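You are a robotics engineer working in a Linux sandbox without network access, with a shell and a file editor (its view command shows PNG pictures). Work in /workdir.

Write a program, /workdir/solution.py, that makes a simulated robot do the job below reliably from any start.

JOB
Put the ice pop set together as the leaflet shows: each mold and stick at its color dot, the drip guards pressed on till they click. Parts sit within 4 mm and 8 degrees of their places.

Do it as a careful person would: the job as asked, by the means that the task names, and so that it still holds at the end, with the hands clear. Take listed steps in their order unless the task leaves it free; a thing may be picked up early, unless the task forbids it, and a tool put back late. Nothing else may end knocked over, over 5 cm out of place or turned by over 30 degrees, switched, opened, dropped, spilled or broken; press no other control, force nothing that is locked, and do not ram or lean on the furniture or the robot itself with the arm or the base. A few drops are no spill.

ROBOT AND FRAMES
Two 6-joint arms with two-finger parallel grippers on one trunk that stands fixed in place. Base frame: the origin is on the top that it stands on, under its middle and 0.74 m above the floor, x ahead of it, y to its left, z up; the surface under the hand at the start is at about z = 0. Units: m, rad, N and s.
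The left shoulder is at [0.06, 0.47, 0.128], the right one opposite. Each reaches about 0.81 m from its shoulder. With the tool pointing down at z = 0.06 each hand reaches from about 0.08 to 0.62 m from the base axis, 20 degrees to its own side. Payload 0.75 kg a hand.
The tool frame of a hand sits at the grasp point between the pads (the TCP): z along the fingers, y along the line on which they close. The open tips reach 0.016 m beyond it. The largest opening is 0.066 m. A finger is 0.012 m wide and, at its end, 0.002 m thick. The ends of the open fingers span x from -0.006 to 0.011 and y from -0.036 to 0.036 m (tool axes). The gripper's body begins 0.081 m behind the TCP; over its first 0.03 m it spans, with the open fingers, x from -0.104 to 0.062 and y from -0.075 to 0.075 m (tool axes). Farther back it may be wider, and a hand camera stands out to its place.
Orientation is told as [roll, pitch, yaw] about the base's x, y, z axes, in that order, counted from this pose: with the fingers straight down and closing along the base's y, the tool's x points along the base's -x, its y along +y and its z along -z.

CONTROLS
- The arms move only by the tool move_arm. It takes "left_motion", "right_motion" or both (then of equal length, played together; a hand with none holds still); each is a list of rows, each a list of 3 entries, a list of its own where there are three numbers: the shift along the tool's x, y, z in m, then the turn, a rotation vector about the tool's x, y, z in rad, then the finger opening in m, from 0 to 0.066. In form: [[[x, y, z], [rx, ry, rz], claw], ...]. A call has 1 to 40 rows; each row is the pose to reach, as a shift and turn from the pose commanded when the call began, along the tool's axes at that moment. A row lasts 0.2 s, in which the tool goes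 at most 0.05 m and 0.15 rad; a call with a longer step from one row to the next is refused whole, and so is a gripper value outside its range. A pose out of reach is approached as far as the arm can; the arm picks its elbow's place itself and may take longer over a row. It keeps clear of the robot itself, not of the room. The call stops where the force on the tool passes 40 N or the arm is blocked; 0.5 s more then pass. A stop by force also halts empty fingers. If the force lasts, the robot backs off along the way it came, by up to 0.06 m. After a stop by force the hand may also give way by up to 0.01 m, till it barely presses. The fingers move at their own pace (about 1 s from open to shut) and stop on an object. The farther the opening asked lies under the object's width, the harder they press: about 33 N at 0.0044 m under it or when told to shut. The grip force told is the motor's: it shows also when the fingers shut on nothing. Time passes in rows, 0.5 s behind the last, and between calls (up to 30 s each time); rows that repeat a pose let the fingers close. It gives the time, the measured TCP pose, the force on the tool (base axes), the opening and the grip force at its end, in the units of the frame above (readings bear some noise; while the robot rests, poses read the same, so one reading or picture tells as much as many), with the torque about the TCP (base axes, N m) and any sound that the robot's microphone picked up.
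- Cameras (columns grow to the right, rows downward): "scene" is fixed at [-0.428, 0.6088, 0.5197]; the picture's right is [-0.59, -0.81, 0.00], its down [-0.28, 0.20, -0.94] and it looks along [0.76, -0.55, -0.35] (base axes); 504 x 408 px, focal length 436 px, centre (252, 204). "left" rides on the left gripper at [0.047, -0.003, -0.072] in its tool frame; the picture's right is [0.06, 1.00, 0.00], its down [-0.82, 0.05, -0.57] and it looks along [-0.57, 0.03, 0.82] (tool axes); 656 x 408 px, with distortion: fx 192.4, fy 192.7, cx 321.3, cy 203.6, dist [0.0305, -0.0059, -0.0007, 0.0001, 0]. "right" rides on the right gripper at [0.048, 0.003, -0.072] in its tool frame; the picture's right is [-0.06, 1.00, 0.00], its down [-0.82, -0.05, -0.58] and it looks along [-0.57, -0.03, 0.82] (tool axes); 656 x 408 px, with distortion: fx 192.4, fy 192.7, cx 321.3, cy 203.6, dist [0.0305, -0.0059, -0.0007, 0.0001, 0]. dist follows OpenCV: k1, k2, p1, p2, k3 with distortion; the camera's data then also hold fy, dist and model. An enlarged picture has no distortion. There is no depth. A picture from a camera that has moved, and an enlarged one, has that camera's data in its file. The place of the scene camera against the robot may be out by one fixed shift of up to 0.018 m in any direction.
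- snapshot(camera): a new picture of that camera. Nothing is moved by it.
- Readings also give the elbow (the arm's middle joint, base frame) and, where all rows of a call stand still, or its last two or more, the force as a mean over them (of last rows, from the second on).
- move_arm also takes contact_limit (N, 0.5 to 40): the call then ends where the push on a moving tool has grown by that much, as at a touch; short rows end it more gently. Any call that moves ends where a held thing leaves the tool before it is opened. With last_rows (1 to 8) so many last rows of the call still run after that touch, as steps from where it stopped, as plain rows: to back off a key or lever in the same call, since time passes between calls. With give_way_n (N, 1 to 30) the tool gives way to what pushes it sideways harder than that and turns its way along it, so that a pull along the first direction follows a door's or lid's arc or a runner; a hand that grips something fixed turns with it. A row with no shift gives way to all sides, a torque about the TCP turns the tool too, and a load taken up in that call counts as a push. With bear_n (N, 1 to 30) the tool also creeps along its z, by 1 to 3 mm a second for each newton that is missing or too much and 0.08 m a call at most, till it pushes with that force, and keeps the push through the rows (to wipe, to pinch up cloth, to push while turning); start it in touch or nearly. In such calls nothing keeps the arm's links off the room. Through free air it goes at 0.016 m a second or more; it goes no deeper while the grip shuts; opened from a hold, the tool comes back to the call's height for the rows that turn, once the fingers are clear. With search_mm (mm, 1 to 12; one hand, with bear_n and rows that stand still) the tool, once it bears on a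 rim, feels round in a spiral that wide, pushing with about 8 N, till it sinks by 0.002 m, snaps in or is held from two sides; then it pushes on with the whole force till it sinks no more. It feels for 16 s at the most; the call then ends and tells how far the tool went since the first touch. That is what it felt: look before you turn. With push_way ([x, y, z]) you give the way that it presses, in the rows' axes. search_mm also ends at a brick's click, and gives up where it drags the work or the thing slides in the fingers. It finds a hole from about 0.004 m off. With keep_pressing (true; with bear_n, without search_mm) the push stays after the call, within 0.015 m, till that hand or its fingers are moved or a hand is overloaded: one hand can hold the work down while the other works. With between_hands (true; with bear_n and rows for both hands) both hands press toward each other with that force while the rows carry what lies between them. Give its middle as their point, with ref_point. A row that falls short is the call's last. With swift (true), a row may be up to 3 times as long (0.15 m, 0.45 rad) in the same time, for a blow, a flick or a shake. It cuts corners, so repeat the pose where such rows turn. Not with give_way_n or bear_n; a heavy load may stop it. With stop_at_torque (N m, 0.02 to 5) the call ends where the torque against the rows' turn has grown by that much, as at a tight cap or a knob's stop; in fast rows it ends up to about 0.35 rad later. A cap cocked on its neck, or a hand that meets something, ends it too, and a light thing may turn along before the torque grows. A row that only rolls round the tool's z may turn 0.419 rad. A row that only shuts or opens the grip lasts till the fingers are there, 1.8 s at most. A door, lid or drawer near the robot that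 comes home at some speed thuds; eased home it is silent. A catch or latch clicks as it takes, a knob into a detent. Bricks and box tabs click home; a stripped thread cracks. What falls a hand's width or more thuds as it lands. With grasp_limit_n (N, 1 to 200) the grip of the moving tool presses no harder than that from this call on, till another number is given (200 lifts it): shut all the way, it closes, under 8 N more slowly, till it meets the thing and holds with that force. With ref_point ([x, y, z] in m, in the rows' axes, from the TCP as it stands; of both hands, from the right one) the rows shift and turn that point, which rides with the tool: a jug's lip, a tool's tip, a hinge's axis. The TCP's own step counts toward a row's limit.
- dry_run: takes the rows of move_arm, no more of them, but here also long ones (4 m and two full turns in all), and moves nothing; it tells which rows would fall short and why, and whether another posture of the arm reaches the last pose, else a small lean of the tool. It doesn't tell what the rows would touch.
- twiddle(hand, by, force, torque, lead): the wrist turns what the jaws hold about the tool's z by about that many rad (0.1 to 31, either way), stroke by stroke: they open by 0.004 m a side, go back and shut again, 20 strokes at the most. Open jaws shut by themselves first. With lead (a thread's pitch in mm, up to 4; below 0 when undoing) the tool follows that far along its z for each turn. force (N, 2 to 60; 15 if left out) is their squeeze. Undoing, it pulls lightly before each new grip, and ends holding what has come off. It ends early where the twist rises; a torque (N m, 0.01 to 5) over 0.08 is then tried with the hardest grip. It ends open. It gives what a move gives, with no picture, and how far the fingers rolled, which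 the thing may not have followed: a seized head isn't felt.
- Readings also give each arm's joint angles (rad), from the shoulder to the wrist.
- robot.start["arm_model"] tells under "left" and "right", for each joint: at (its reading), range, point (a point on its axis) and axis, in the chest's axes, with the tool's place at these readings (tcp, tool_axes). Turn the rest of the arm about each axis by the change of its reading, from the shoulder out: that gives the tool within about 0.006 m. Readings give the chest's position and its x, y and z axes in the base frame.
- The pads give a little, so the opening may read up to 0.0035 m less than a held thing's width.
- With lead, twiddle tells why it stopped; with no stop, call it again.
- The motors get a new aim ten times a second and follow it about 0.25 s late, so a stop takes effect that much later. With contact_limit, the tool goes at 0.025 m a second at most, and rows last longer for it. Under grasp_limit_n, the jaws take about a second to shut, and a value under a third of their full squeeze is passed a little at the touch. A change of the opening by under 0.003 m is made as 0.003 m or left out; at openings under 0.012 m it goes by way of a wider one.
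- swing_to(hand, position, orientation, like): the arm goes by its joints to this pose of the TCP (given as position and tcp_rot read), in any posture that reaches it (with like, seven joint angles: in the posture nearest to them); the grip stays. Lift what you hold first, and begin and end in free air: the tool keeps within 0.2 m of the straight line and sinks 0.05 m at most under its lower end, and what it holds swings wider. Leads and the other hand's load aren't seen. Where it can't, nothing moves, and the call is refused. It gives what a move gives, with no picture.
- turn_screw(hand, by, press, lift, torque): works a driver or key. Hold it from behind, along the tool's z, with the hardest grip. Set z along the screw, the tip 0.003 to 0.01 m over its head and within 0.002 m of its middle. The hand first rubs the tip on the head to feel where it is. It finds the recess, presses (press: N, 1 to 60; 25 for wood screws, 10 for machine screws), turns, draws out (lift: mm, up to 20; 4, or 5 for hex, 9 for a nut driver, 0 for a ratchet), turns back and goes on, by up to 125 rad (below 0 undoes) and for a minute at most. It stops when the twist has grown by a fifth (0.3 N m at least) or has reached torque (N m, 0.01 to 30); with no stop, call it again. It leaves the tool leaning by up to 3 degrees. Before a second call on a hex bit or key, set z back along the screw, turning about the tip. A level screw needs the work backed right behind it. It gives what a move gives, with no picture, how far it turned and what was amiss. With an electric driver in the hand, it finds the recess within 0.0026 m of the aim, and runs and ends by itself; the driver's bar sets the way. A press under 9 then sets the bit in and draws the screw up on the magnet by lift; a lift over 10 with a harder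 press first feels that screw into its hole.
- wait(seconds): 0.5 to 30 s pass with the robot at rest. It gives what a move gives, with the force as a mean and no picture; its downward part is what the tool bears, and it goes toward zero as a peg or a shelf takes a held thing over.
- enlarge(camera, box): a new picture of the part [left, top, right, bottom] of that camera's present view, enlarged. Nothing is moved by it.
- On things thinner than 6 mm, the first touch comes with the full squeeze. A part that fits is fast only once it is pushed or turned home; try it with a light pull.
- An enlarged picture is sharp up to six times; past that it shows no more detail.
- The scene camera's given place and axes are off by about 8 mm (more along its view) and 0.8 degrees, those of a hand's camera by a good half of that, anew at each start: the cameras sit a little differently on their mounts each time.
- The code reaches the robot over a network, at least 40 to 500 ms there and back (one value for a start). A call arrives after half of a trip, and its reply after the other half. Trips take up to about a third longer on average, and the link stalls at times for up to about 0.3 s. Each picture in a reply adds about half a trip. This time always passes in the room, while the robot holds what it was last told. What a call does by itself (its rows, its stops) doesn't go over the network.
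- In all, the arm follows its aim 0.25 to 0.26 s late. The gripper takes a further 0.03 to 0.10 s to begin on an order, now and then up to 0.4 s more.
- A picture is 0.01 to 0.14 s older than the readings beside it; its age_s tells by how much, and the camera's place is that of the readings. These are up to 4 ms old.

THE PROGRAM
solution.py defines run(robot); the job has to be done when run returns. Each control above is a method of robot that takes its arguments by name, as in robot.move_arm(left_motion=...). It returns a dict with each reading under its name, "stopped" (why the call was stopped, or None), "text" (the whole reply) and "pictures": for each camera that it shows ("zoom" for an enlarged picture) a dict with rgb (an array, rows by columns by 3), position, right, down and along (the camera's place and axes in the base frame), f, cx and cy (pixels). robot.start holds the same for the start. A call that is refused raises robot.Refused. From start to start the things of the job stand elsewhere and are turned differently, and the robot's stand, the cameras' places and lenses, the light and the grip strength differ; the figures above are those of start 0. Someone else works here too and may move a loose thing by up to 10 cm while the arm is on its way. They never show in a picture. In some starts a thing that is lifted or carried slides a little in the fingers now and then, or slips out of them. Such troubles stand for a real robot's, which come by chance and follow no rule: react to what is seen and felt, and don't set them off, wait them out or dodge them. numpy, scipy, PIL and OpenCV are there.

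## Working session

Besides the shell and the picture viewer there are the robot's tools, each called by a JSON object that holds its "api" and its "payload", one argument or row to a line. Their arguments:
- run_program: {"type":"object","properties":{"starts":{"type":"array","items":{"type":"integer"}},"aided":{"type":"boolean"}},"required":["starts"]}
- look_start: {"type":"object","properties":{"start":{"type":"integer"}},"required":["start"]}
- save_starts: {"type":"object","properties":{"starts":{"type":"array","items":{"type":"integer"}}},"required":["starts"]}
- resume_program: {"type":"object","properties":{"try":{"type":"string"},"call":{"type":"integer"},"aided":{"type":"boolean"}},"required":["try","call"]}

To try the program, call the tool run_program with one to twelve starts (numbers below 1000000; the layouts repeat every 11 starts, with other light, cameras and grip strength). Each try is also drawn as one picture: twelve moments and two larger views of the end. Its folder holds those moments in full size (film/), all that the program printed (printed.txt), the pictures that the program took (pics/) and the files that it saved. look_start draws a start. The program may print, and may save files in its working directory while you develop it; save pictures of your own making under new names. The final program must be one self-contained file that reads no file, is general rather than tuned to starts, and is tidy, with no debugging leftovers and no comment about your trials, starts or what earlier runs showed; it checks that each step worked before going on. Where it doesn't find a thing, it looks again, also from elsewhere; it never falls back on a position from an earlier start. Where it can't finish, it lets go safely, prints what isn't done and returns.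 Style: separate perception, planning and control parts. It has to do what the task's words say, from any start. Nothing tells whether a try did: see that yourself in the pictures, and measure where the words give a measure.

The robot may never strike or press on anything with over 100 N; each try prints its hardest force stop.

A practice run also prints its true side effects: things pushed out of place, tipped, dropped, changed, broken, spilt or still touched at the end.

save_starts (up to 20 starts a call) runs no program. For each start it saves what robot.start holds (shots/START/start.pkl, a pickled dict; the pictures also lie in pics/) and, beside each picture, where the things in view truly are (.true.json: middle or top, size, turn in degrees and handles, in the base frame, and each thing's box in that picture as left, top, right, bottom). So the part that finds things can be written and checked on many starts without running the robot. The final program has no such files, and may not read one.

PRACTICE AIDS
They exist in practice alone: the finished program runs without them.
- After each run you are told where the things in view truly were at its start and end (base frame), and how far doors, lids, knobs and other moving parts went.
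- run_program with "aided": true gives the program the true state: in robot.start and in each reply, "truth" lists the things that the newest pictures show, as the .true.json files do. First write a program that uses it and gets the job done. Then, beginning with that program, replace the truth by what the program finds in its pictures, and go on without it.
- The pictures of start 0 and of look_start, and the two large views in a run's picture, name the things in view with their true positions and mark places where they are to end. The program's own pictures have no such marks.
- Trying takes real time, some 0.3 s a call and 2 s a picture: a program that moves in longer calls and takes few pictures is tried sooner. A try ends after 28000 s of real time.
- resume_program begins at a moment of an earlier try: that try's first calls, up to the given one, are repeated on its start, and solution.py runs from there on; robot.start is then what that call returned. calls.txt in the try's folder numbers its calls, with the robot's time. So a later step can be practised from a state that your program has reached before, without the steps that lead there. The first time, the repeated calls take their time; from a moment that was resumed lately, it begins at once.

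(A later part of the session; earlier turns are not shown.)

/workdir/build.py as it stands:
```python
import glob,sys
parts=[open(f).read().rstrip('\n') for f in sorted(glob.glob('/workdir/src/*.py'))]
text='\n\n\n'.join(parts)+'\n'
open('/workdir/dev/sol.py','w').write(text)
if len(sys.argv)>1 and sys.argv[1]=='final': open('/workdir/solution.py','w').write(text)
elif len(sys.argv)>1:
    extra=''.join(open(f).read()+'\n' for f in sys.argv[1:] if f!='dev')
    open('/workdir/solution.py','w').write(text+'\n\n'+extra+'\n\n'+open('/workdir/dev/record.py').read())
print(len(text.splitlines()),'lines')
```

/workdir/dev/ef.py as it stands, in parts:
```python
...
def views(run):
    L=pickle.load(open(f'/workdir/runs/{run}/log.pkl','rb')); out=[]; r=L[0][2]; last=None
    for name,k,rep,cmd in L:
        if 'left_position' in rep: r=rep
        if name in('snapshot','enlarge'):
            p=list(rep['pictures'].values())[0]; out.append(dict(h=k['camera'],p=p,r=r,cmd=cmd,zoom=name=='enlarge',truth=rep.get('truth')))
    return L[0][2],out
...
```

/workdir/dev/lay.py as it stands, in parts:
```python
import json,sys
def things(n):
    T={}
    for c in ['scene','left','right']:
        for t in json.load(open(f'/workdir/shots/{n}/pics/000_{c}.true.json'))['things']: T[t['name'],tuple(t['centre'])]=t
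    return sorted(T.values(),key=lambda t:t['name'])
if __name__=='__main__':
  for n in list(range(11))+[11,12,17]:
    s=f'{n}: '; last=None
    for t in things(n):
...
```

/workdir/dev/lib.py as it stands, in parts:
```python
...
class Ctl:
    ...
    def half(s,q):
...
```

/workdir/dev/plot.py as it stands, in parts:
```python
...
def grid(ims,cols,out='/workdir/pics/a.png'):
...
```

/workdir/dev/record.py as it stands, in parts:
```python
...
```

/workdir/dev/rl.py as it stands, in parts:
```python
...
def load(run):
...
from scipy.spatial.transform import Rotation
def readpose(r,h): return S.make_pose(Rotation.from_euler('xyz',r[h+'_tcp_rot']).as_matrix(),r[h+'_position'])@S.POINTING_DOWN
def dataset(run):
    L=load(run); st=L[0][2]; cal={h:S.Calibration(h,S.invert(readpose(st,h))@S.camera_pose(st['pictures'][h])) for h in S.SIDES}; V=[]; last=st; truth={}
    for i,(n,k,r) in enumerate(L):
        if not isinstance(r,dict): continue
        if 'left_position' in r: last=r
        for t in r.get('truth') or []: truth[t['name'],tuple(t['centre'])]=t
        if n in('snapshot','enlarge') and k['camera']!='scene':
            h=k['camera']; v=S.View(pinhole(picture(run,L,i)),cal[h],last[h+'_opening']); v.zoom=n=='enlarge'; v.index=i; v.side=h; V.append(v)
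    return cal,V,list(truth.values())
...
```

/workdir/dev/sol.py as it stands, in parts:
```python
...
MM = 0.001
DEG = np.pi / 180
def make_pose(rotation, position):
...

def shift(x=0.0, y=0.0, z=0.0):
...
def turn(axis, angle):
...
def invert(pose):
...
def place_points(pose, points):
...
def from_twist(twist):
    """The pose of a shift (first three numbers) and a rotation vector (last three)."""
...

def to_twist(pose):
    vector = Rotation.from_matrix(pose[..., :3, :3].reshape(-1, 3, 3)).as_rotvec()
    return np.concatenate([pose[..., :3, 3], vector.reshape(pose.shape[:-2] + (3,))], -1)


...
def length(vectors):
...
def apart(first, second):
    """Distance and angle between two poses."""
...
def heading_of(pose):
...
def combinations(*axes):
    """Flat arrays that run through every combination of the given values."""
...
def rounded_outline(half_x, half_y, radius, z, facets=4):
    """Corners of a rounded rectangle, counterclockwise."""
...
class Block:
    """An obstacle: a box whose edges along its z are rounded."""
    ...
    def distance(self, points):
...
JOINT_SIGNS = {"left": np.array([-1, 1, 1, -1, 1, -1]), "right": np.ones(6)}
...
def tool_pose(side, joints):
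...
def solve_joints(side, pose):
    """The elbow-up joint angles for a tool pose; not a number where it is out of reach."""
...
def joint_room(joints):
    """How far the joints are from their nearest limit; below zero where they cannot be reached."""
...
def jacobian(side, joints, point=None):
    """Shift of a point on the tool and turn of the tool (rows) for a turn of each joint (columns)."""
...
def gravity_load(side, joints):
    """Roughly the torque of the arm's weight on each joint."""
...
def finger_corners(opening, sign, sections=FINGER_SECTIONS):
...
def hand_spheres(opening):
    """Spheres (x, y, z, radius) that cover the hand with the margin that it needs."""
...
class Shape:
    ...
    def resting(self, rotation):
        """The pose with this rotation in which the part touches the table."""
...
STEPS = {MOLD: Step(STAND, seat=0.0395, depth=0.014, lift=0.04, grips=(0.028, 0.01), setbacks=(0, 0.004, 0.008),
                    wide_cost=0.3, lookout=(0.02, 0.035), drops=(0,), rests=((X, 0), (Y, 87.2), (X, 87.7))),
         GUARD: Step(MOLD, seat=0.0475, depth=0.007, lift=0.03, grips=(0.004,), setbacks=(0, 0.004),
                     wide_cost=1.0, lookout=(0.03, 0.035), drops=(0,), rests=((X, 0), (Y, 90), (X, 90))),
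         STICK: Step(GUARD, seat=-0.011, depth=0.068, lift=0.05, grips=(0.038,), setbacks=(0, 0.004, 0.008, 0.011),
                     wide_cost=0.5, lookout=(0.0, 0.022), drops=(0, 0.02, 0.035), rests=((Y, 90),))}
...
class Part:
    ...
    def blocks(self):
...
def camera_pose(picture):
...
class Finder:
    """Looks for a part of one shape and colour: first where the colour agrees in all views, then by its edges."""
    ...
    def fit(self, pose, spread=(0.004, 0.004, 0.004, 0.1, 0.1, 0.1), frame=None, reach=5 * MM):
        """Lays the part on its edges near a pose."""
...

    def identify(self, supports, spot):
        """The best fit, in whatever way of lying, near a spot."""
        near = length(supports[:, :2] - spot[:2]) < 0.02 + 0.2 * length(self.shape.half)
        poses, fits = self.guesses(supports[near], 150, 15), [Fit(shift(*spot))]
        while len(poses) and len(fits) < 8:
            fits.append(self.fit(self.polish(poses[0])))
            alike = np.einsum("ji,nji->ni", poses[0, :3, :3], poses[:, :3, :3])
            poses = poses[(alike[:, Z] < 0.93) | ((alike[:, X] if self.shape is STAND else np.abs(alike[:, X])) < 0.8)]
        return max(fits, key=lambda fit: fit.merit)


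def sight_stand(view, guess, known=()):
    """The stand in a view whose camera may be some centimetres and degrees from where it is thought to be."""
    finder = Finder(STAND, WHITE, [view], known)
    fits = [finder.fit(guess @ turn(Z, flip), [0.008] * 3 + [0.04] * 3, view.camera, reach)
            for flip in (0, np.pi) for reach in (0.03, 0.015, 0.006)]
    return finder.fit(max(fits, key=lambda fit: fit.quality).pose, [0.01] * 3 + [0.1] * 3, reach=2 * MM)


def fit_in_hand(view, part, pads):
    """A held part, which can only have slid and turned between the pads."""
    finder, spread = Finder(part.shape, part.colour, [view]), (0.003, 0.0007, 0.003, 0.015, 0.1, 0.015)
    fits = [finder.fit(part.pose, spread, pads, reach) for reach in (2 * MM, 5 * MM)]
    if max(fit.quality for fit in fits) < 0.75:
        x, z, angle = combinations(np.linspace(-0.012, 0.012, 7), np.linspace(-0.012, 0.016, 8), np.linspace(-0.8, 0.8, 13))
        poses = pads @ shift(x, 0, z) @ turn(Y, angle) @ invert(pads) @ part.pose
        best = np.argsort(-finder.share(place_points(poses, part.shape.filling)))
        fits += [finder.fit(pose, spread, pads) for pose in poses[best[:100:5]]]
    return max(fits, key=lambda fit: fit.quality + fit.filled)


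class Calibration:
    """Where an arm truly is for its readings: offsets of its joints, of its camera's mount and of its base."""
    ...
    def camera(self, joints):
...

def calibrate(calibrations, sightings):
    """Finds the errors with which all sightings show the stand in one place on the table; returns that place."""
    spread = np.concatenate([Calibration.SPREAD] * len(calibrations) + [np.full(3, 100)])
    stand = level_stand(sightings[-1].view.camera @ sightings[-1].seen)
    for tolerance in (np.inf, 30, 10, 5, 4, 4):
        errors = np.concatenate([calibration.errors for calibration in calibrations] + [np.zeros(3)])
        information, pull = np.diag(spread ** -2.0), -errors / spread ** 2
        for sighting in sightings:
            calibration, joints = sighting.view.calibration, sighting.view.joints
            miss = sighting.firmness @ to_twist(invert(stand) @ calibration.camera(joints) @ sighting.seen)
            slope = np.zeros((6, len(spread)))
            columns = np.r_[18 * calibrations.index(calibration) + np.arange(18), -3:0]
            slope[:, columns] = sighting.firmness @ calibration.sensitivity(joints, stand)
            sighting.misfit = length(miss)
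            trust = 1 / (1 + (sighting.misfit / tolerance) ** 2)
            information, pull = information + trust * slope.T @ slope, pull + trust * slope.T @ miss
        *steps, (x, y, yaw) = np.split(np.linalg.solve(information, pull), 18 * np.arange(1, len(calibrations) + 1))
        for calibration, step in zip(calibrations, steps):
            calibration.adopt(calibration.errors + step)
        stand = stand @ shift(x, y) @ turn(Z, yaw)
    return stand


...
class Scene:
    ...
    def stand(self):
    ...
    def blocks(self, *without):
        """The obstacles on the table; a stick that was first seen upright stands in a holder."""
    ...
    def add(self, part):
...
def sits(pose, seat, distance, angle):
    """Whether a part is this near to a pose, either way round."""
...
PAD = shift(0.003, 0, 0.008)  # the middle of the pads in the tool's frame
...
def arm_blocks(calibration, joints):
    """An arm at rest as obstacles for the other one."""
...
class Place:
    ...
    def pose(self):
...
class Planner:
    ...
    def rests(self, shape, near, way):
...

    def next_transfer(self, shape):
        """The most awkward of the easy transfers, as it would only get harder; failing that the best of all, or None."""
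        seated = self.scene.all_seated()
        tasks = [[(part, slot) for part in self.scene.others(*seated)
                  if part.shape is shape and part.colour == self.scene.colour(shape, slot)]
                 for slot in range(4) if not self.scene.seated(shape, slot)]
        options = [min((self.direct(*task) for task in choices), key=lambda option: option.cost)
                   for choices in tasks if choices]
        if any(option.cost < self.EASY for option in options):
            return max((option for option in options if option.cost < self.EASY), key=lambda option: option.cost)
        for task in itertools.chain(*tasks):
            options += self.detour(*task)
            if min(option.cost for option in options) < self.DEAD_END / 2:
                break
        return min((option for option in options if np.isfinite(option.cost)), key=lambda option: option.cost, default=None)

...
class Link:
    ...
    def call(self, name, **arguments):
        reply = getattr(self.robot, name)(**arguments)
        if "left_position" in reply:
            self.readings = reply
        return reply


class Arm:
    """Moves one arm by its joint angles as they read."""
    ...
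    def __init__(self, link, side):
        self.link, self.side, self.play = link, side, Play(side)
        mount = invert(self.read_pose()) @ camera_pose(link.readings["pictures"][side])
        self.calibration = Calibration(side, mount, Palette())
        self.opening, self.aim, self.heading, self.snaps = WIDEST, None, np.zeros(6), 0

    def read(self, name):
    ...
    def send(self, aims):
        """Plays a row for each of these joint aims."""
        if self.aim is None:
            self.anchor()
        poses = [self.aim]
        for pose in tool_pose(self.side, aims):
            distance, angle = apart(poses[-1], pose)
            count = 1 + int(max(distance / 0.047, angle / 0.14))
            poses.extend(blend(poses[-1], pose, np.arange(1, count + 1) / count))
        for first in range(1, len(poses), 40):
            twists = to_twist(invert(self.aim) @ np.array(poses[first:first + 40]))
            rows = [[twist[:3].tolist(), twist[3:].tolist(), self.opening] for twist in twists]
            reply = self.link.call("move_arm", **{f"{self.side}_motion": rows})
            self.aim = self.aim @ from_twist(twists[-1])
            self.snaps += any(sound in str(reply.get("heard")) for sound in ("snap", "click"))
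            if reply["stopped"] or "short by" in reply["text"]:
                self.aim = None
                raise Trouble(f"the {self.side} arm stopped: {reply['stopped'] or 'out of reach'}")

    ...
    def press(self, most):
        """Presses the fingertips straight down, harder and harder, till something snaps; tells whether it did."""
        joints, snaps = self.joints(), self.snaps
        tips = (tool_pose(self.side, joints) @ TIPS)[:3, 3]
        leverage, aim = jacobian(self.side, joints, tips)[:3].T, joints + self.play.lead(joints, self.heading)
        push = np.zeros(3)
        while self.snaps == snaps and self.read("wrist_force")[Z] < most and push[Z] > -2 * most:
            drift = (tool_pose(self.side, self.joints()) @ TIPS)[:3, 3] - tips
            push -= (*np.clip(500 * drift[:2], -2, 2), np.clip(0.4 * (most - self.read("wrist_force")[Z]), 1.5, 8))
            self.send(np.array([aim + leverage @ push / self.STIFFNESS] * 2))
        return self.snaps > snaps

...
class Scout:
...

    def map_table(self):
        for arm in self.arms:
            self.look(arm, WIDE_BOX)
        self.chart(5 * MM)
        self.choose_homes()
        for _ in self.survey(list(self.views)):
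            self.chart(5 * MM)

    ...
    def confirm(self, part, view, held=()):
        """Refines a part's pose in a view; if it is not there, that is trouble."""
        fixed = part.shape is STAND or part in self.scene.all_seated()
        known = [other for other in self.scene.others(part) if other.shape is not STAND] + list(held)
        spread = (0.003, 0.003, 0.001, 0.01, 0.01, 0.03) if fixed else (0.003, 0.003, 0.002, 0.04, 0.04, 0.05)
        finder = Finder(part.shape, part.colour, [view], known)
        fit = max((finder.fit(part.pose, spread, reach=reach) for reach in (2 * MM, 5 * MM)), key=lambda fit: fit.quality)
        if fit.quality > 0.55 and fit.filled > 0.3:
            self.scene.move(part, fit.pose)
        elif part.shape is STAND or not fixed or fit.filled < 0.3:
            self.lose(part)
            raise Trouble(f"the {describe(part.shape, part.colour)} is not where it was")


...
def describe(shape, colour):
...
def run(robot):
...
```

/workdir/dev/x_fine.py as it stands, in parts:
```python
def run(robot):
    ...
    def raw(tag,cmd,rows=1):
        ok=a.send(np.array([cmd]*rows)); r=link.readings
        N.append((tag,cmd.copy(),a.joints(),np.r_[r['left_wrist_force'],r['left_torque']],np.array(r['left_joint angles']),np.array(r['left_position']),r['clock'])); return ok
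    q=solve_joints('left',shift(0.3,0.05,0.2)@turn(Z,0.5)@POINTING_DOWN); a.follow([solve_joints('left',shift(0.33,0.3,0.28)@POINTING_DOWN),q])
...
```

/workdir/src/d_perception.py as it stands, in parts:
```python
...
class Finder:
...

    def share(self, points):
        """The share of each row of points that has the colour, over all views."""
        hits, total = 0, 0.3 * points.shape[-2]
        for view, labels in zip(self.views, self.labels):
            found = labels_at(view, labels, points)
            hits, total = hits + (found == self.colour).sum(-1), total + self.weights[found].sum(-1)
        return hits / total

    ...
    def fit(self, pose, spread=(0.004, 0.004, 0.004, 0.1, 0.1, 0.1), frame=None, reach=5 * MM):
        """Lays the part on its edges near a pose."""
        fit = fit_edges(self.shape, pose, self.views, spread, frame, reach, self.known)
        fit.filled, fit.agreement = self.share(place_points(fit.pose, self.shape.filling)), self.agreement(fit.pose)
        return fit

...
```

```bash
cd /workdir; cat > dev/sim.py <<'EOF'
"""offline stand-in: kinematics with play, ray-cast pictures, collision reports. usage: sim.py start [key=value...]"""
import pickle, sys, time, numpy as np, cv2, sol as S
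from sol import shift, turn, invert, X, Y, Z, MM, DEG, place_points, length
from lay import things
from scipy.spatial import ConvexHull
from scipy.spatial.transform import Rotation
np.set_printoptions(precision=3,suppress=True,linewidth=170)
class Refused(Exception): pass
RGB={S.WHITE:(215,215,212),S.RED:(190,35,35),S.ORANGE:(235,120,30),S.GREEN:(60,160,50),S.BLUE:(35,100,200),S.WOOD:(200,155,100),S.DARK:(22,22,22)}
def planes(c): return np.unique(ConvexHull(c).equations.round(6),axis=0)
def bcorners(b): return np.vstack([S.rounded_outline(b.half[0],b.half[1],max(b.radius,1e-4),z,3) for z in(-b.half[2],b.half[2])])
def inrect(p,hx,hy,r): 
    x,y=np.abs(p[:,0])-hx+r,np.abs(p[:,1])-hy+r; return np.hypot(np.maximum(x,0),np.maximum(y,0))<=r
class Sim:
    Refused=Refused
    def __init__(s,n,seed=0,move=0,slip=0,slide=0,jitter=0):
        s.rng=rng=np.random.default_rng(n+1000*seed); s.opt=dict(move=move,slip=slip,slide=slide)
        st=pickle.load(open(f'/workdir/shots/{n%11}/start.pkl','rb')); s.r={k:v for k,v in st.items() if k!='pictures'}; s.start=st
        s.room=shift(-.115,-.18)@turn(Z,41*DEG) if n%11==6 else np.eye(4); T=things(n%11); s.parts=[]; s.fixed=[]; s.dots=[S.RED,S.ORANGE,S.GREEN,S.BLUE]
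        if n%11==6: T.append(dict(name='mold board',centre=[-.02,.168,.012],yaw=-49,tilt=0))
        cols={k:list(rng.permutation(s.dots)) for k in('mold','stick')}
        for t in T:
            nm=t['name'].split()[-1]; c=np.array(t['centre']); P=shift(*c)@turn(Z,t['yaw']*DEG); F=shift(*c[:2])@turn(Z,t['yaw']*DEG)
            if nm=='stand':
                if jitter: P=shift(*rng.normal(0,.01,2))@P@turn(Z,rng.uniform(-.3,.3)+np.pi*rng.integers(2))
                s.stand=S.Part(S.STAND,S.WHITE,P); s.parts.append(s.stand)
            elif nm=='mold': s.parts.append(S.Part(S.MOLD,cols[nm].pop(),P@turn(X if 0.02<c[2]<.024 else Y,t['tilt']*DEG*rng.choice([-1,1]))))
            elif nm=='guard': s.parts.append(S.Part(S.GUARD,S.WHITE,shift(z=.003*(t['tilt']>0))@P@turn(Y,t['tilt']*DEG*rng.choice([-1,1]))))
            elif nm=='stick': s.parts.append(S.Part(S.STICK,cols[nm].pop(),P)); s.fixed.append((S.Block(F@shift(z=.0215),(.013,.013,.0215)),S.WOOD))
            elif nm=='leaflet': s.leaflet=(F,np.array([(x,y,z) for x in(-.21,.21) for y,z in((-.0965,0),(.0965,0),(0,.265))]))
            elif t['name']=='mold board':
                s.fixed+=[(S.Block(F@shift(z=.004),(.085,.105,.004),.01),S.WOOD)]+[(S.Block(F@h,(.0175,.0285,.012)),S.WOOD) for h in S.MOLD_HOLDERS]
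            else: s.fixed.append((S.Block(F@shift(z=.004),(.12,.1,.004),.01),S.WOOD))
        s.fixed+=[(b,S.DARK) for b in S.FIXED_BLOCKS]; s.solids=[(b.pose,bcorners(b),planes(bcorners(b)),c) for b,c in s.fixed]+[(*s.leaflet,planes(s.leaflet[1]),S.WHITE)]
        s.cmd={}; s.q={}; s.cal={}; s.open={}; s.held={}; s.slack={}
        for h in S.SIDES:
            s.cmd[h]=S.make_pose(Rotation.from_euler('xyz',s.r[h+'_tcp_rot']).as_matrix(),s.r[h+'_position'])@S.POINTING_DOWN
            s.q[h]=S.solve_joints(h,s.cmd[h]); s.slack[h]=s.q[h].copy(); s.open[h]=.066; s.held[h]=None
            s.cal[h]=S.Calibration(h,invert(s.cmd[h])@S.camera_pose(st['pictures'][h]),None,rng.normal(0,.8,18)*S.Calibration.SPREAD*np.r_[[1]*12,[.3]*6])
        s.clock=0; s.pics=0; s.calls=0; s.hits={}; s.clicked=set(); s.force={h:0 for h in S.SIDES}; s.moved=0; s.spent=0; s.last=[]
    def say(s,*a): print('   [sim %4.0f]'%s.clock,*a)
    def reply(s,**k):
        for h in S.SIDES:
            q=s.q[h]; T=S.tool_pose(h,q); s.r[h+'_joint angles']=list(np.insert(q*S.JOINT_SIGNS[h],2,0).round(3)); s.r[h+'_position']=list(T[:3,3].round(4)); s.r[h+'_tcp_rot']=list(Rotation.from_matrix((T@S.POINTING_DOWN)[:3,:3]).as_euler('xyz'))
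            s.r[h+'_opening']=s.open[h]; s.r[h+'_wrist_force']=[0,0,s.force[h]+4]
        s.calls+=1; s.clock+=.8; return {**s.r,'text':'','stopped':None,**k}
    def swing_to(s,hand,position,orientation,like):
        s.cmd[hand]=S.make_pose(Rotation.from_euler('xyz',orientation).as_matrix(),position)@S.POINTING_DOWN; s.drive(hand,s.cmd[hand]); return s.reply()
    def drive(s,h,T):
        c=S.solve_joints(h,T)
        if S.joint_room(c)<-.08: return False
        g=S.gravity_load(h,s.q[h]); half=1e-3*(np.array([2.4,8,6,1.7,2.2,3])+np.array([0,1.5,0,0,0,0])*np.abs(g)); c=c-1e-3*(np.array([0,-2,-3,0,1,0])+np.array([0,-3.6,0,-14,-2,0])*g)
        s.slack[h]=np.clip(s.slack[h],c-half,c+half); s.q[h]=s.slack[h]+s.rng.normal(0,2e-4,6); s.force[h]=0; return True
    def tool(s,h): return s.cal[h].tool(s.q[h])
    def hit(s,what,d):
        if d<-.0003 and d<s.hits.get(what,0)-.001: s.say('HIT',what,'%.1f mm'%(d*1000))
        s.hits[what]=min(d,s.hits.get(what,0))
    def collide(s,h):
        T=s.tool(h); sp=S.hand_spheres(s.open[h]); H=place_points(T,sp[:,:3]); held=s.held[h] and s.held[h][0]; sets=[('hand',H)]
        if held: held.pose=T@s.held[h][1]; sets.append(('load',place_points(held.pose,np.vstack([held.shape.filling,held.shape.corners[::4]]))))
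        o=[x for x in S.SIDES if x!=h][0]; heard=''
        for nm,P in sets:
            s.hit(f'{h} {nm} table',P[:,2].min()); s.hit(f'{h} {nm} wall',(.81-place_points(invert(s.room),P)[:,0]).min())
            L=s.solids[-1]; s.hit(f'{h} {nm} leaflet',(place_points(invert(L[0]),P)@L[2][:,:3].T+L[2][:,3]).max(1).min())
            for i,b in enumerate([b for b,c in s.fixed]+S.arm_blocks(s.cal[o],s.q[o])):
                if nm=='load' and length(held.pose[:2,3]-s.held[h][2][:2])<.004: continue
                if length(b.pose[:3,3]-T[:3,3])<.3+length(b.half): s.hit(f'{h} {nm} block{i}',b.distance(P).min())
            for p in s.parts:
                if p is held or length(p.pose[:3,3]-T[:3,3])>.3: continue
                Q=place_points(invert(p.pose),P)
                if nm=='load':
                    if p.shape is S.STAND and held.shape is S.MOLD: Q=Q[~np.any([inrect(Q-(x,S.SLOT_Y,0),.012,.023,.002) for x in S.SLOT_X],0)]
                    if p.shape is S.MOLD: Q=Q[~inrect(Q,.012,.023,.002)]
                    if p.shape is S.GUARD: Q=Q[~(inrect(Q,.0027,.0072,1e-4)|(inrect(Q,.0156,.0266,.004)&(Q[:,2]>.0005)))]
                elif p.shape is S.GUARD and not held and s.open[h]<.015:
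                    ins=inrect(Q,.0156,.0266,.004); d=S.TRAY_FLOOR-Q[ins,2].min(initial=1); Q=Q[~ins]
                    if d>0:
                        J=S.jacobian(h,s.q[h],(S.tool_pose(h,s.q[h])@S.TIPS)[:3,3])[2]; F=d/(J@(J/S.Arm.STIFFNESS)); s.q[h]=s.q[h]+J/S.Arm.STIFFNESS*F; s.force[h]=F
                        if F>22 and p not in s.clicked: s.clicked.add(p); heard='snap'; p.pose=shift(z=-.001)@p.pose
                        return heard
                if len(Q): s.hit(f'{h} {nm} {S.describe(p.shape,p.colour)}',min((Q@pl[:,:3].T+pl[:,3]).max(1).min() for pl in p.shape.planes))
        return heard
    def seat(s,p):
        for x in S.SLOT_X:
            T=s.stand.pose@shift(x,S.SLOT_Y,{S.MOLD:.0395,S.GUARD:.0875,S.STICK:.076}[p.shape])
            if length(T[:2,3]-p.pose[:2,3])<.008 and p.pose[2,2]>.9 and p.pose[2,3]-T[2,3]<.04: return T
    def fall(s,p,scatter):
        for k in range(200):
            axis,ang=S.STEPS[p.shape].rests[s.rng.integers(len(S.STEPS[p.shape].rests))] if p.shape is not S.GUARD else (X,180*s.rng.integers(2))
            P=shift(*(p.pose[:2,3]+s.rng.normal(0,scatter+.0005*k,2)))@turn(Z,s.rng.uniform(0,7))@p.shape.resting(turn(axis,ang*DEG)); C=place_points(P,np.vstack([p.shape.corners,p.shape.filling]))
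            if all(b.distance(C).min()>.003 for b in [b for b,c in s.fixed]+[b for o in s.parts if o is not p for b in o.blocks()]) and place_points(invert(s.leaflet[0]),C)[:,1].max()<-.1+(np.abs(place_points(invert(s.leaflet[0]),C)[:,0]).min()>.22): p.pose=P; return
    def fingers(s,h,want):
        if s.held[h]:
            if want>s.open[h]+.003:
                p=s.held[h][0]; s.held[h]=None; T=s.seat(p); s.open[h]=want
                if T is not None: d=invert(T)@p.pose; s.say('seated',S.describe(p.shape,p.colour),(d[:3,3]*1000).round(1),'tilt %.1f'%np.degrees(np.arccos(min(1,d[2,2])))); p.pose=T@shift(d[0,3],d[1,3])@turn(Z,S.heading_of(d))
                else: low=place_points(p.pose,p.shape.corners)[:,2].min(); s.say('rested',S.describe(p.shape,p.colour),p.pose[:3,3],'low %.1f tilt %.0f'%(low*1000,np.degrees(np.arccos(min(1,p.pose[2,2]))))); p.pose=shift(z=-low)@p.pose
            return
        if want<s.open[h]:
            T=s.tool(h)
            for p in s.parts[0:]:
                if p.shape is S.STAND: continue
                L=invert(T)@p.pose; B=place_points(invert(L),np.stack(S.combinations(np.linspace(-.003,.01,5),np.linspace(-.5,.5,67)*s.open[h],[.008,.012,.015]),-1))
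                ins=np.any([(B@pl[:,:3].T+pl[:,3]).max(1)<0 for pl in p.shape.planes],0)
                if ins.any():
                    y=place_points(L,B[ins])[:,1]; w=np.ptp(y)
                    if want<w:
                        k=np.argmax(np.abs(L[1,:3])); a=L[:3,k]*np.sign(L[1,k]); fix=S.from_twist(np.r_[0,0,0,np.cross(a,[0,1,0])]); off=(y.max()+y.min())/2
                        s.held[h]=(p,S.PAD@fix@shift(0,-off)@invert(S.PAD)@L,p.pose[:3,3].copy()); s.open[h]=w; s.say(h,'grips',S.describe(p.shape,p.colour),p.pose[:3,3],'w %.0f off %.1f lean %.0f'%(w*1000,off*1000,np.degrees(np.arccos(-T[2,2])))); return
        s.open[h]=float(np.clip(want,s.open[h]-.015,s.open[h]+.015)) if s.stepwise else want
    def move_arm(s,**k):
        t0=time.time(); h=[h for h in S.SIDES if h+'_motion' in k][0]; rows=k[h+'_motion']; assert 0<len(rows)<=40; base=s.cmd[h]; out={}; s.stepwise=len(rows)>1
        for r in rows:
            T=base@S.from_twist(r[0]+r[1]); d,a=S.apart(s.cmd[h],T); assert d<=.05 and a<=.15 and 0<=r[2]<=.066,(d,a,r); s.cmd[h]=T; s.clock+=.2
            if not s.drive(h,T): out['text']='short by'; s.say('short'); break
            s.fingers(h,r[2]); out['heard']=s.collide(h) or out.get('heard')
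            if s.held[h] and d>.003 and s.held[h][0].pose[2,3]>s.held[h][2][2]+.03:
                p,L,c=s.held[h]
                if s.rng.random()<s.opt['slide'] and s.seat(p) is None: s.held[h]=(p,shift(z=-0)@S.PAD@shift(s.rng.normal(0,.001),0,abs(s.rng.normal(0,.002)))@turn(Y,s.rng.normal(0,.1))@invert(S.PAD)@L,c); s.say('slides')
                if s.rng.random()<s.opt['slip']: s.held[h]=None; s.fall(p,.02); s.open[h]=0; s.say('SLIPS',S.describe(p.shape,p.colour),p.pose[:3,3]); out['stopped']='left the tool'; break
            if not s.held[h] and s.moved<s.opt['move']:
                for p in s.parts:
                    if p.shape is not S.STAND and length(p.pose[:3,3]-s.tool(h)[:3,3])<.09 and s.seat(p) is None and p.shape is not S.STICK and s.rng.random()<.1: s.moved+=1; s.fall(p,.05); s.say('MOVED',S.describe(p.shape,p.colour),p.pose[:3,3])
        s.spent+=time.time()-t0; return s.reply(**out)
    def enlarge(s,camera,box):
        t0=time.time(); h=camera; k=656/(box[2]-box[0]); f=192.4*k; cx,cy=(321.3-box[0])*k,(203.6-box[1])*k; C=s.cal[h].camera(s.q[h]); o=C[:3,3]
        u,v=np.meshgrid((np.arange(656)+.5-cx)/f,(np.arange(408)+.5-cy)/f); D=(np.stack([u,v,np.ones_like(u)],-1)@C[:3,:3].T).astype(np.float32)
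        with np.errstate(all='ignore'):
            depth=np.where(D[...,2]<0,-o[2]/D[...,2],9); R=invert(s.room); P=(o+D*depth[...,None])@R[:3,:3].T+R[:3,3]; top=(np.abs(P[...,0]-.28)<.4)&(np.abs(P[...,1])<.625)
            im=np.where(top[...,None],(135,158,143),(170,150,125)).astype(np.float32); depth=np.where(top,depth,9); im[(P[...,0]>.81)]=(175,168,160)
            fing=[(s.tool(h),c,planes(c),S.DARK,None) for c in(S.finger_corners(s.open[h],g) for g in(-1,1))]
            for T,c,pl,col,sh in [(*x,None) for x in s.solids]+fing+[(p.pose,c,pl,p.colour,(p.shape,i)) for p in s.parts for i,(c,pl) in enumerate(zip(p.shape.pieces,p.shape.planes))]:
                q=place_points(invert(C)@T,c)
                if q[:,2].max()<.003: continue
                px=f*q[:,:2]/np.maximum(q[:,2:],.003)+(cx,cy); x0,y0=np.clip(px.min(0)-1,0,(656,408)).astype(int); x1,y1=np.clip(px.max(0)+2,0,(656,408)).astype(int)
                if x1<=x0 or y1<=y0: continue
                d=D[y0:y1,x0:x1]@T[:3,:3].astype(np.float32); e=(o-T[:3,3])@T[:3,:3]; den=d@pl[:,:3].T.astype(np.float32); t=-(pl[:,:3]@e+pl[:,3]).astype(np.float32)/den
                tin=np.where(den<0,t,-9); i=tin.argmax(-1); tin=tin.max(-1); m=(tin<np.where(den>0,t,9).min(-1))&(tin>0)&(tin<depth[y0:y1,x0:x1])
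                n=pl[i[m],:3]; colr=np.array(RGB[col],float)*(.68+.32*(n@T[:3,:3].T@np.array([.4,.3,.86])))[:,None]; p=e+d[m]*tin[m][:,None]; up=n[:,2]>.99
                if sh and sh[0] is S.STAND:
                    colr*=.85
                    for x,dc in zip(S.SLOT_X,s.dots): colr[up&inrect(p-(x,S.SLOT_Y,0),.012,.023,.0045)]*=.5; colr[up&inrect(p-(x,S.DOT_Y,0),.0078,.0078,.0078)]=RGB[dc]
                if sh and sh[0] is S.MOLD: colr[up&inrect(p,.012,.023,.0035)]*=.4
                if sh==(S.GUARD,0):
                    w=up&inrect(p,.0156,.0266,.0044); p2=p+d[m]*(-.0076/d[m][:,2:]); fl=inrect(p2,.0154,.0265,.0044); colr[w&~fl]*=.7; colr[w&fl]*=.88; colr[w&inrect(p2,.0027,.0072,.0005)]*=.3
                im[y0:y1,x0:x1][m]=colr; depth[y0:y1,x0:x1][m]=tin[m]
        im=np.clip(cv2.GaussianBlur(im,(0,0),.8)+s.rng.normal(0,1.5,im.shape),0,255).astype(np.uint8); N=S.tool_pose(h,s.q[h])@s.cal[h].mount
        s.pics+=1; s.clock+=2.3; s.last=s.last[-11:]+[im]; s.spent+=time.time()-t0
        return dict(pictures=dict(zoom=dict(rgb=im,f=f,cx=cx,cy=cy,position=N[:3,3],right=N[:3,0],down=N[:3,1],along=N[:3,2])))
    def report(s):
        good=0
        for p in s.parts:
            if p.shape is not S.STAND and s.seat(p) is not None and S.sits(p.pose,s.seat(p),.004,8*DEG):
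                i=np.argmin(np.abs(S.SLOT_X-(invert(s.stand.pose)@p.pose)[0,3])); good+=(p in s.clicked) if p.shape is S.GUARD else p.colour==s.dots[i]
        return 'RESULT good %d/12 clock %.0f pics %d calls %d hits %s'%(good,s.clock,s.pics,s.calls,{k:round(v*1000,1) for k,v in s.hits.items() if v<-.0003})
if __name__=='__main__':
    import trace_hooks
    sim=Sim(int(sys.argv[1]),**{a.split('=')[0]:eval(a.split('=')[1]) for a in sys.argv[2:]}); t=time.time(); trace_hooks.install(S,lambda:sim.clock)
    try: S.run(sim)
    finally:
        print(sim.report(),'real %.0f s (sim %.0f)'%(time.time()-t,sim.spent)); from plot import grid
        grid([cv2.resize(i,None,fx=.55,fy=.55) for i in sim.last],4,'/workdir/pics/sim.png')
EOF
cat > dev/trace_hooks.py <<'EOF'
def install(S,clock):
    import numpy as np, time
    G=S if isinstance(S,dict) else vars(S)
    def wrap(owner,name,text):
        old=owner[name] if isinstance(owner,dict) else getattr(owner,name)
        def new(*a,**k):
            t=time.time(); r=old(*a,**k); m=text(r,*a,**k)
            if m: print('%4.0f'%clock(),m,'(%.1fs)'%(time.time()-t) if time.time()-t>1.5 and name not in('calibrate','map_table','lower','press') else '',flush=True)
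            return r
        if isinstance(owner,dict): owner[name]=new
        else: setattr(owner,name,new)
    mm=lambda v:' '.join('%.0f'%(1000*x) for x in v); mm1=lambda v:' '.join('%.1f'%(1000*x) for x in v)
    tilt=lambda p:np.degrees(np.arccos(np.clip(p[2,2],-1,1)))
    fq=lambda f:'q%.2f f%.2f a%.2f n%.0f'%(f.quality,f.filled,f.agreement,f.support)
    d=G['describe']
    wrap(G['Scout'],'map_table',lambda r,s:'mapped %d views'%len(s.views))
    wrap(G['Finder'],'identify',lambda r,s,sup,spot:'identify %s at %s: %s tilt %.0f %s views %d'%(d(s.shape,s.colour),mm(spot),mm(r.pose[:3,3]),tilt(r.pose),fq(r),len(s.views)))
    wrap(G,'sight_stand',lambda r,*a,**k:'  stand '+fq(r))
    wrap(G,'calibrate',lambda r,c,s:len(s)%7==0 and '  misfits '+' '.join('%.1f'%x.misfit for x in s))
    wrap(G['Planner'],'next_transfer',lambda r,s,shape:r and 'plan %s slot %d %s w%.0f grasp-tilt %.0f cost %.1f %s'%(d(shape,r.part.colour),r.slot,r.side,r.width*1000,180-tilt(r.grasp),r.cost,'via '+mm(r.rest.pose[:3,3]) if r.rest else ''))
    def change(a,b): t=G['to_twist'](G['invert'](a)@b); return mm1(t[:3])+' deg '+' '.join('%.1f'%x for x in np.degrees(t[3:]))
    wrap(G,'fit_in_hand',lambda r,v,p,pads:'  in hand %s d %s'%(fq(r),change(p.pose,r.pose)))
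    wrap(G,'refit',lambda r,p,*a,**k:'  refit %s %s d %s'%(d(p.shape,p.colour),fq(r),change(p.pose,r.pose)))
    wrap(G['Arm'],'press',lambda r,s,m:'  press %s %s force %s'%(s.side,r,s.read('wrist_force')))
    wrap(G['Arm'],'grip',lambda r,s,o:None)
EOF
python - <<'EOF'
p='/workdir/src/j_job.py'; s=open(p).read()
a=s.index("        spread = (0.003, 0.003, 0.001"); b=s.index("        if fit.quality > 0.55")
s=s[:a]+"        fit = refit(part, view, known, fixed)\n"+s[b:]
open(p,'w').write(s)
p='/workdir/src/d_perception.py'; s=open(p).read()
s=s.replace('''def fit_in_hand(''','''def refit(part, view, known, level):
    """A part that should be within some millimetres of its pose; `level` if it cannot have tilted or risen."""
    spread = (0.003, 0.003, 0.001, 0.01, 0.01, 0.03) if level else (0.003, 0.003, 0.002, 0.04, 0.04, 0.05)
    finder = Finder(part.shape, part.colour, [view], known)
    return max((finder.fit(part.pose, spread, reach=reach) for reach in (2 * MM, 5 * MM)), key=lambda fit: fit.quality)


def fit_in_hand(''')
open(p,'w').write(s)
EOF
python build.py; cd dev; export OMP_NUM_THREADS=1 OPENBLAS_NUM_THREADS=1; timeout 550 python sim.py 0 2>&1 | tail -70
```

```text
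1885 lines
   [sim  564] HIT left load stand -4.0 mm
 578   in hand q0.99 f0.76 a0.72 n84 d 0.0 -0.2 -0.1 deg -0.1 -0.2 0.1 
 578   refit stand q1.00 f0.26 a0.26 n59 d -0.1 -0.0 -0.0 deg 0.0 -0.0 -0.0 
Trouble: the stand is not where it was.
 603 identify stand at 213 -40 9: 238 -46 9 tilt 0 q0.62 f0.68 a0.68 n255 views 1 
 603   stand q0.98 f0.69 a0.69 n403 
 603 identify stand at 213 -40 9: 238 -46 9 tilt 0 q0.99 f0.71 a0.71 n473 views 1 
 603   stand q0.99 f0.71 a0.71 n473 
 619   in hand q1.00 f0.76 a0.72 n82 d 0.0 -0.0 0.0 deg -0.0 0.1 0.0 
 619   refit stand q1.00 f0.26 a0.26 n61 d -0.0 -0.2 0.1 deg 0.0 0.1 -0.0 
Trouble: the stand is not where it was.
 644 identify stand at 213 -40 9: 238 -46 9 tilt 0 q0.63 f0.68 a0.68 n257 views 1 
 644   stand q0.98 f0.69 a0.69 n403 
 644 identify stand at 213 -40 9: 238 -46 9 tilt 0 q1.00 f0.71 a0.71 n473 views 1 
 644   stand q1.00 f0.71 a0.71 n473 
 661   in hand q1.00 f0.76 a0.72 n82 d 0.0 -0.0 -0.0 deg 0.0 -0.0 0.0 
 661   refit stand q1.00 f0.26 a0.26 n61 d 0.1 -0.0 0.2 deg -0.0 0.1 0.0 
Trouble: the stand is not where it was.
 686 identify stand at 246 -45 9: 238 -46 9 tilt 0 q0.62 f0.70 a0.70 n247 views 1 
 686   stand q0.97 f0.69 a0.69 n387 
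 686 identify stand at 246 -45 9: 238 -46 9 tilt 0 q0.99 f0.74 a0.74 n536 views 1 
 686   stand q0.99 f0.74 a0.74 n537 
 702   in hand q1.00 f0.76 a0.72 n82 d 0.0 0.0 0.0 deg 0.0 0.0 0.0 
 702   refit stand q1.00 f0.26 a0.26 n61 d -0.2 -0.1 0.1 deg -0.0 0.0 0.0 
Trouble: the stand is not where it was.
 728 identify stand at 218 -50 9: 238 -46 9 tilt 0 q0.62 f0.69 a0.69 n260 views 1 
 728   stand q0.98 f0.69 a0.69 n405 
 728 identify stand at 218 -50 9: 238 -46 9 tilt 0 q0.61 f0.73 a0.73 n313 views 1 
 728   stand q0.99 f0.71 a0.71 n490 
 744   in hand q1.00 f0.76 a0.72 n82 d -0.0 -0.0 -0.0 deg -0.0 -0.0 -0.0 
 744   refit stand q1.00 f0.26 a0.26 n61 d -0.0 -0.1 0.1 deg -0.0 0.1 0.0 
Trouble: the stand is not where it was.
 769 identify stand at 218 -45 9: 238 -46 9 tilt 0 q0.65 f0.69 a0.69 n267 views 1 
 769   stand q0.98 f0.68 a0.68 n404 
 769 identify stand at 218 -45 9: 238 -46 9 tilt 0 q0.61 f0.73 a0.73 n309 views 1 
 769   stand q0.99 f0.71 a0.71 n488 
 786   in hand q1.00 f0.76 a0.72 n82 d 0.0 -0.0 -0.0 deg 0.0 0.0 0.0 
 786   refit stand q1.00 f0.26 a0.26 n61 d -0.0 -0.2 0.1 deg 0.0 0.1 -0.0 
Trouble: the stand is not where it was.
 811 identify stand at 213 -40 9: 238 -46 9 tilt 0 q0.63 f0.68 a0.68 n258 views 1 
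 811   stand q0.99 f0.69 a0.69 n405 
 811 identify stand at 213 -40 9: 238 -46 9 tilt 0 q1.00 f0.71 a0.71 n474 views 1 
 811   stand q1.00 f0.71 a0.71 n474 
 827   in hand q1.00 f0.76 a0.72 n82 d 0.0 0.0 0.0 deg -0.0 0.0 -0.0 
 827   refit stand q1.00 f0.26 a0.26 n59 d -0.1 -0.1 0.1 deg 0.0 0.0 0.1 
Trouble: the stand is not where it was.
 852 identify stand at 213 -40 9: 238 -46 9 tilt 0 q0.62 f0.68 a0.68 n255 views 1 
 852   stand q0.98 f0.69 a0.69 n403 
 852 identify stand at 213 -40 9: 238 -46 9 tilt 0 q1.00 f0.71 a0.71 n474 views 1 
 852   stand q1.00 f0.71 a0.71 n474 
 869   in hand q1.00 f0.76 a0.72 n82 d -0.0 -0.0 -0.0 deg 0.0 -0.0 -0.0 
 869   refit stand q1.00 f0.26 a0.26 n59 d -0.1 -0.2 0.1 deg -0.0 0.0 -0.0 
Trouble: the stand is not where it was.
 894 identify stand at 213 -40 9: 238 -46 9 tilt 0 q0.63 f0.68 a0.68 n259 views 1 
 894   stand q0.98 f0.69 a0.69 n404 
 894 identify stand at 213 -40 9: 238 -46 9 tilt 0 q0.99 f0.71 a0.71 n473 views 1 
 894   stand q0.99 f0.71 a0.71 n473 
 910   in hand q1.00 f0.76 a0.72 n82 d 0.0 -0.0 0.0 deg -0.0 0.0 0.0 
 910   refit stand q1.00 f0.26 a0.26 n61 d -0.1 -0.3 0.1 deg -0.0 0.0 -0.0 
Trouble: the stand is not where it was.
 936 identify stand at 218 -45 9: 238 -46 9 tilt 0 q0.63 f0.69 a0.69 n260 views 1 
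 936   stand q0.98 f0.69 a0.69 n404 
 936 identify stand at 218 -45 9: 238 -46 9 tilt 0 q0.69 f0.71 a0.71 n344 views 1 
 936   stand q0.99 f0.71 a0.71 n487 
 952   in hand q1.00 f0.76 a0.72 n82 d 0.0 0.0 0.0 deg 0.0 0.0 -0.0 
 952   refit stand q1.00 f0.26 a0.26 n59 d -0.1 -0.2 0.1 deg 0.0 0.1 0.0 
Trouble: the stand is not where it was.
   [sim  959] rested red mold [ 0.176 -0.172  0.046] low 2.0 tilt 0
Not done: the stand was not found.
RESULT good 0/12 clock 969 pics 110 calls 201 hits {'left load stand': np.float64(-4.0)} real 67 s (sim 16)
```

```bash
cd /workdir; python - <<'EOF'
p='/workdir/src/d_perception.py'; s=open(p).read()
s=s.replace('''    def share(self, points):
        """The share of each row of points that has the colour, over all views."""
        hits, total = 0, 0.3 * points.shape[-2]''','''    def share(self, points, doubt=0.3):
        """The share of each row of points that has the colour, over all views and a fraction of one without it."""
        hits, total = 0, doubt * points.shape[-2]''')
s=s.replace("self.share(place_points(fit.pose, self.shape.filling)), self","self.share(place_points(fit.pose, self.shape.filling), 0.02), self")
open(p,'w').write(s)
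EOF
python build.py; cd dev; export OMP_NUM_THREADS=1 OPENBLAS_NUM_THREADS=1; timeout 550 python sim.py 0 > o0.txt 2>&1; head -64 o0.txt; tail -3 o0.txt
```

```text
1885 lines
 111 mapped 16 views 
 125 identify stand at 219 -60 9: 239 -56 4 tilt 2 q0.98 f0.96 a0.75 n531 views 1 
 125   stand q0.98 f0.96 a0.75 n531 
 125 identify stand at 219 -60 9: 240 -59 -2 tilt 2 q0.95 f0.95 a0.64 n420 views 1 
 125   stand q0.95 f0.95 a0.64 n422 
 130   stand q0.95 f0.96 a0.71 n385 
 136   stand q0.99 f0.95 a0.74 n588 
 141   stand q0.99 f0.95 a0.74 n597 
 147   stand q0.98 f0.94 a0.69 n421 
 153   stand q0.98 f0.96 a0.74 n526 
 158   stand q0.98 f0.96 a0.75 n549 
 168   stand q0.98 f0.96 a0.75 n538 
 168   misfits 0.2 0.2 0.1 0.2 0.3 0.1 0.2 
 180   stand q0.98 f0.97 a0.69 n391 
 186   stand q0.99 f0.91 a0.67 n455 
 193   stand q0.98 f0.95 a0.71 n482 
 198   stand q0.97 f0.96 a0.75 n535 
 206   stand q0.98 f0.94 a0.73 n532 
 211   stand q0.99 f0.94 a0.72 n514 
 223   stand q0.98 f0.97 a0.76 n535 
 223   misfits 0.3 0.2 0.1 0.2 0.3 0.1 0.2 0.4 0.4 0.2 0.2 0.2 0.1 0.3 
 234 identify red mold at 354 155 68: 352 157 53 tilt 1 q0.84 f0.96 a0.80 n239 views 2 
 245 identify orange mold at 214 190 52: 216 185 52 tilt 3 q0.83 f0.99 a0.86 n227 views 2 
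 250 identify green mold at 275 281 52: 275 278 53 tilt 0 q0.95 f0.99 a0.82 n274 views 2 
 261 identify blue mold at 473 299 12: 472 298 12 tilt 88 q0.93 f0.99 a0.78 n263 views 2 
 279 identify red stick at 295 -104 11: 294 -106 17 tilt 94 q0.28 f0.94 a0.51 n42 views 2 
 285 identify red stick at 295 -104 11: 285 -105 8 tilt 93 q0.75 f0.95 a0.57 n3 views 3 
 285 identify orange stick at 293 -88 11: 278 -46 15 tilt 91 q0.46 f0.96 a0.62 n57 views 3 
 285 identify orange stick at 293 -88 11: 278 -46 15 tilt 91 q0.46 f0.96 a0.62 n57 views 3 
 285 identify orange stick at 273 -52 24: 281 -101 10 tilt 89 q0.45 f0.94 a0.53 n8 views 3 
 285 identify orange stick at 273 -52 24: 281 -101 10 tilt 89 q0.45 f0.94 a0.53 n8 views 3 
 285 identify orange stick at 285 -111 5: 285 -111 5 tilt 0 q0.00 f0.00 a0.00 n0 views 3 
 285 identify green stick at 278 -38 11: 260 -31 9 tilt 89 q0.37 f0.95 a0.56 n7 views 3 
 285 identify green stick at 278 -38 11: 260 -31 9 tilt 89 q0.37 f0.95 a0.56 n7 views 3 
 285 identify green stick at 253 8 24: 250 -35 10 tilt 90 q0.47 f0.92 a0.43 n4 views 2 
 297 identify green stick at 253 8 24: 275 -28 12 tilt 84 q0.32 f0.95 a0.57 n29 views 3 
 297 identify green stick at 255 -20 24: 271 -29 16 tilt 90 q0.18 f0.96 a0.63 n32 views 3 
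 297 identify green stick at 255 -20 24: 271 -29 16 tilt 90 q0.18 f0.96 a0.63 n32 views 3 
 297 identify blue stick at 240 30 24: 230 24 8 tilt 89 q0.52 f0.95 a0.57 n3 views 3 
 297 identify blue stick at 240 30 24: 230 24 8 tilt 89 q0.52 f0.95 a0.57 n3 views 3 
 297 identify blue stick at 217 17 5: 226 33 45 tilt 129 q0.14 f0.94 a0.67 n17 views 2 
 302 identify blue stick at 217 17 5: 226 28 39 tilt 130 q0.11 f0.97 a0.68 n22 views 3 
 302 identify blue stick at 209 40 5: 212 43 46 tilt 124 q0.27 f0.96 a0.63 n33 views 2 
 307 identify blue stick at 209 40 5: 213 41 43 tilt 123 q0.20 f0.89 a0.65 n48 views 3 
 323 identify drip guard at 260 -241 17: 261 -240 18 tilt 0 q0.96 f0.99 a0.87 n397 views 2 
 329 identify drip guard at 246 -313 24: 244 -320 18 tilt 0 q0.94 f0.99 a0.87 n425 views 2 
 329 identify drip guard at 287 -395 24: 284 -393 18 tilt 0 q0.95 f0.99 a0.87 n374 views 2 
 340 identify drip guard at 202 -480 16: 201 -482 17 tilt 35 q0.90 f0.99 a0.84 n358 views 2 
 340 plan red mold slot 0 left w50 grasp-tilt 30 cost 1.3  
 351   refit red mold q0.88 f0.92 a0.68 n132 d -1.7 -0.1 -0.4 deg 0.3 1.2 -0.0 
   [sim  357] left grips red mold [0.352 0.158 0.053] w 48 off 0.0 lean 30
 369   in hand q0.93 f0.98 a0.72 n108 d 0.9 0.1 0.4 deg 0.1 -0.6 -0.0 
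 369   refit stand q1.00 f0.89 a0.36 n120 d 0.0 -0.1 -0.2 deg -0.0 0.2 -0.0 
 383   in hand q0.77 f0.98 a0.69 n88 d -8.3 2.0 -5.5 deg 1.4 5.6 -0.4 
Trouble: the red mold does not sit right.
 394   in hand q0.70 f0.98 a0.70 n80 d 0.5 -0.0 0.4 deg 0.1 0.3 -0.4 
 406   in hand q0.71 f0.98 a0.70 n81 d 0.6 -0.1 0.6 deg 0.2 0.6 -0.5 
   [sim  406] rested red mold [ 0.149 -0.082  0.051] low 5.1 tilt 6
 412   refit red mold q0.66 f0.98 a0.73 n99 d 5.0 -1.2 0.6 deg -1.1 -4.3 0.9 
 412 plan orange mold slot 1 left w50 grasp-tilt 15 cost 1.2  
 418   refit orange mold q0.99 f0.98 a0.73 n143 d 2.1 0.1 0.5 deg 0.3 -3.3 -0.0 
   [sim  424] left grips orange mold [0.216 0.189 0.053] w 48 off -0.0 lean 15
 436   in hand q0.99 f0.98 a0.71 n101 d 0.1 0.1 0.2 deg 0.1 -0.0 0.1 
 436   refit stand q0.97 f0.90 a0.47 n176 d -0.0 0.0 0.3 deg -0.1 -0.3 0.1 
 867   press right True force [ 0.     0.    26.124] 
Not done: no drip guard sits at the red dot; no stick sits at the red dot; no stick sits at the orange dot; no stick sits at the green dot; no stick sits at the blue dot; no click was heard at the red dot.
RESULT good 7/12 clock 878 pics 91 calls 241 hits {'left load table': np.float64(-0.7)} real 56 s (sim 15)
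```

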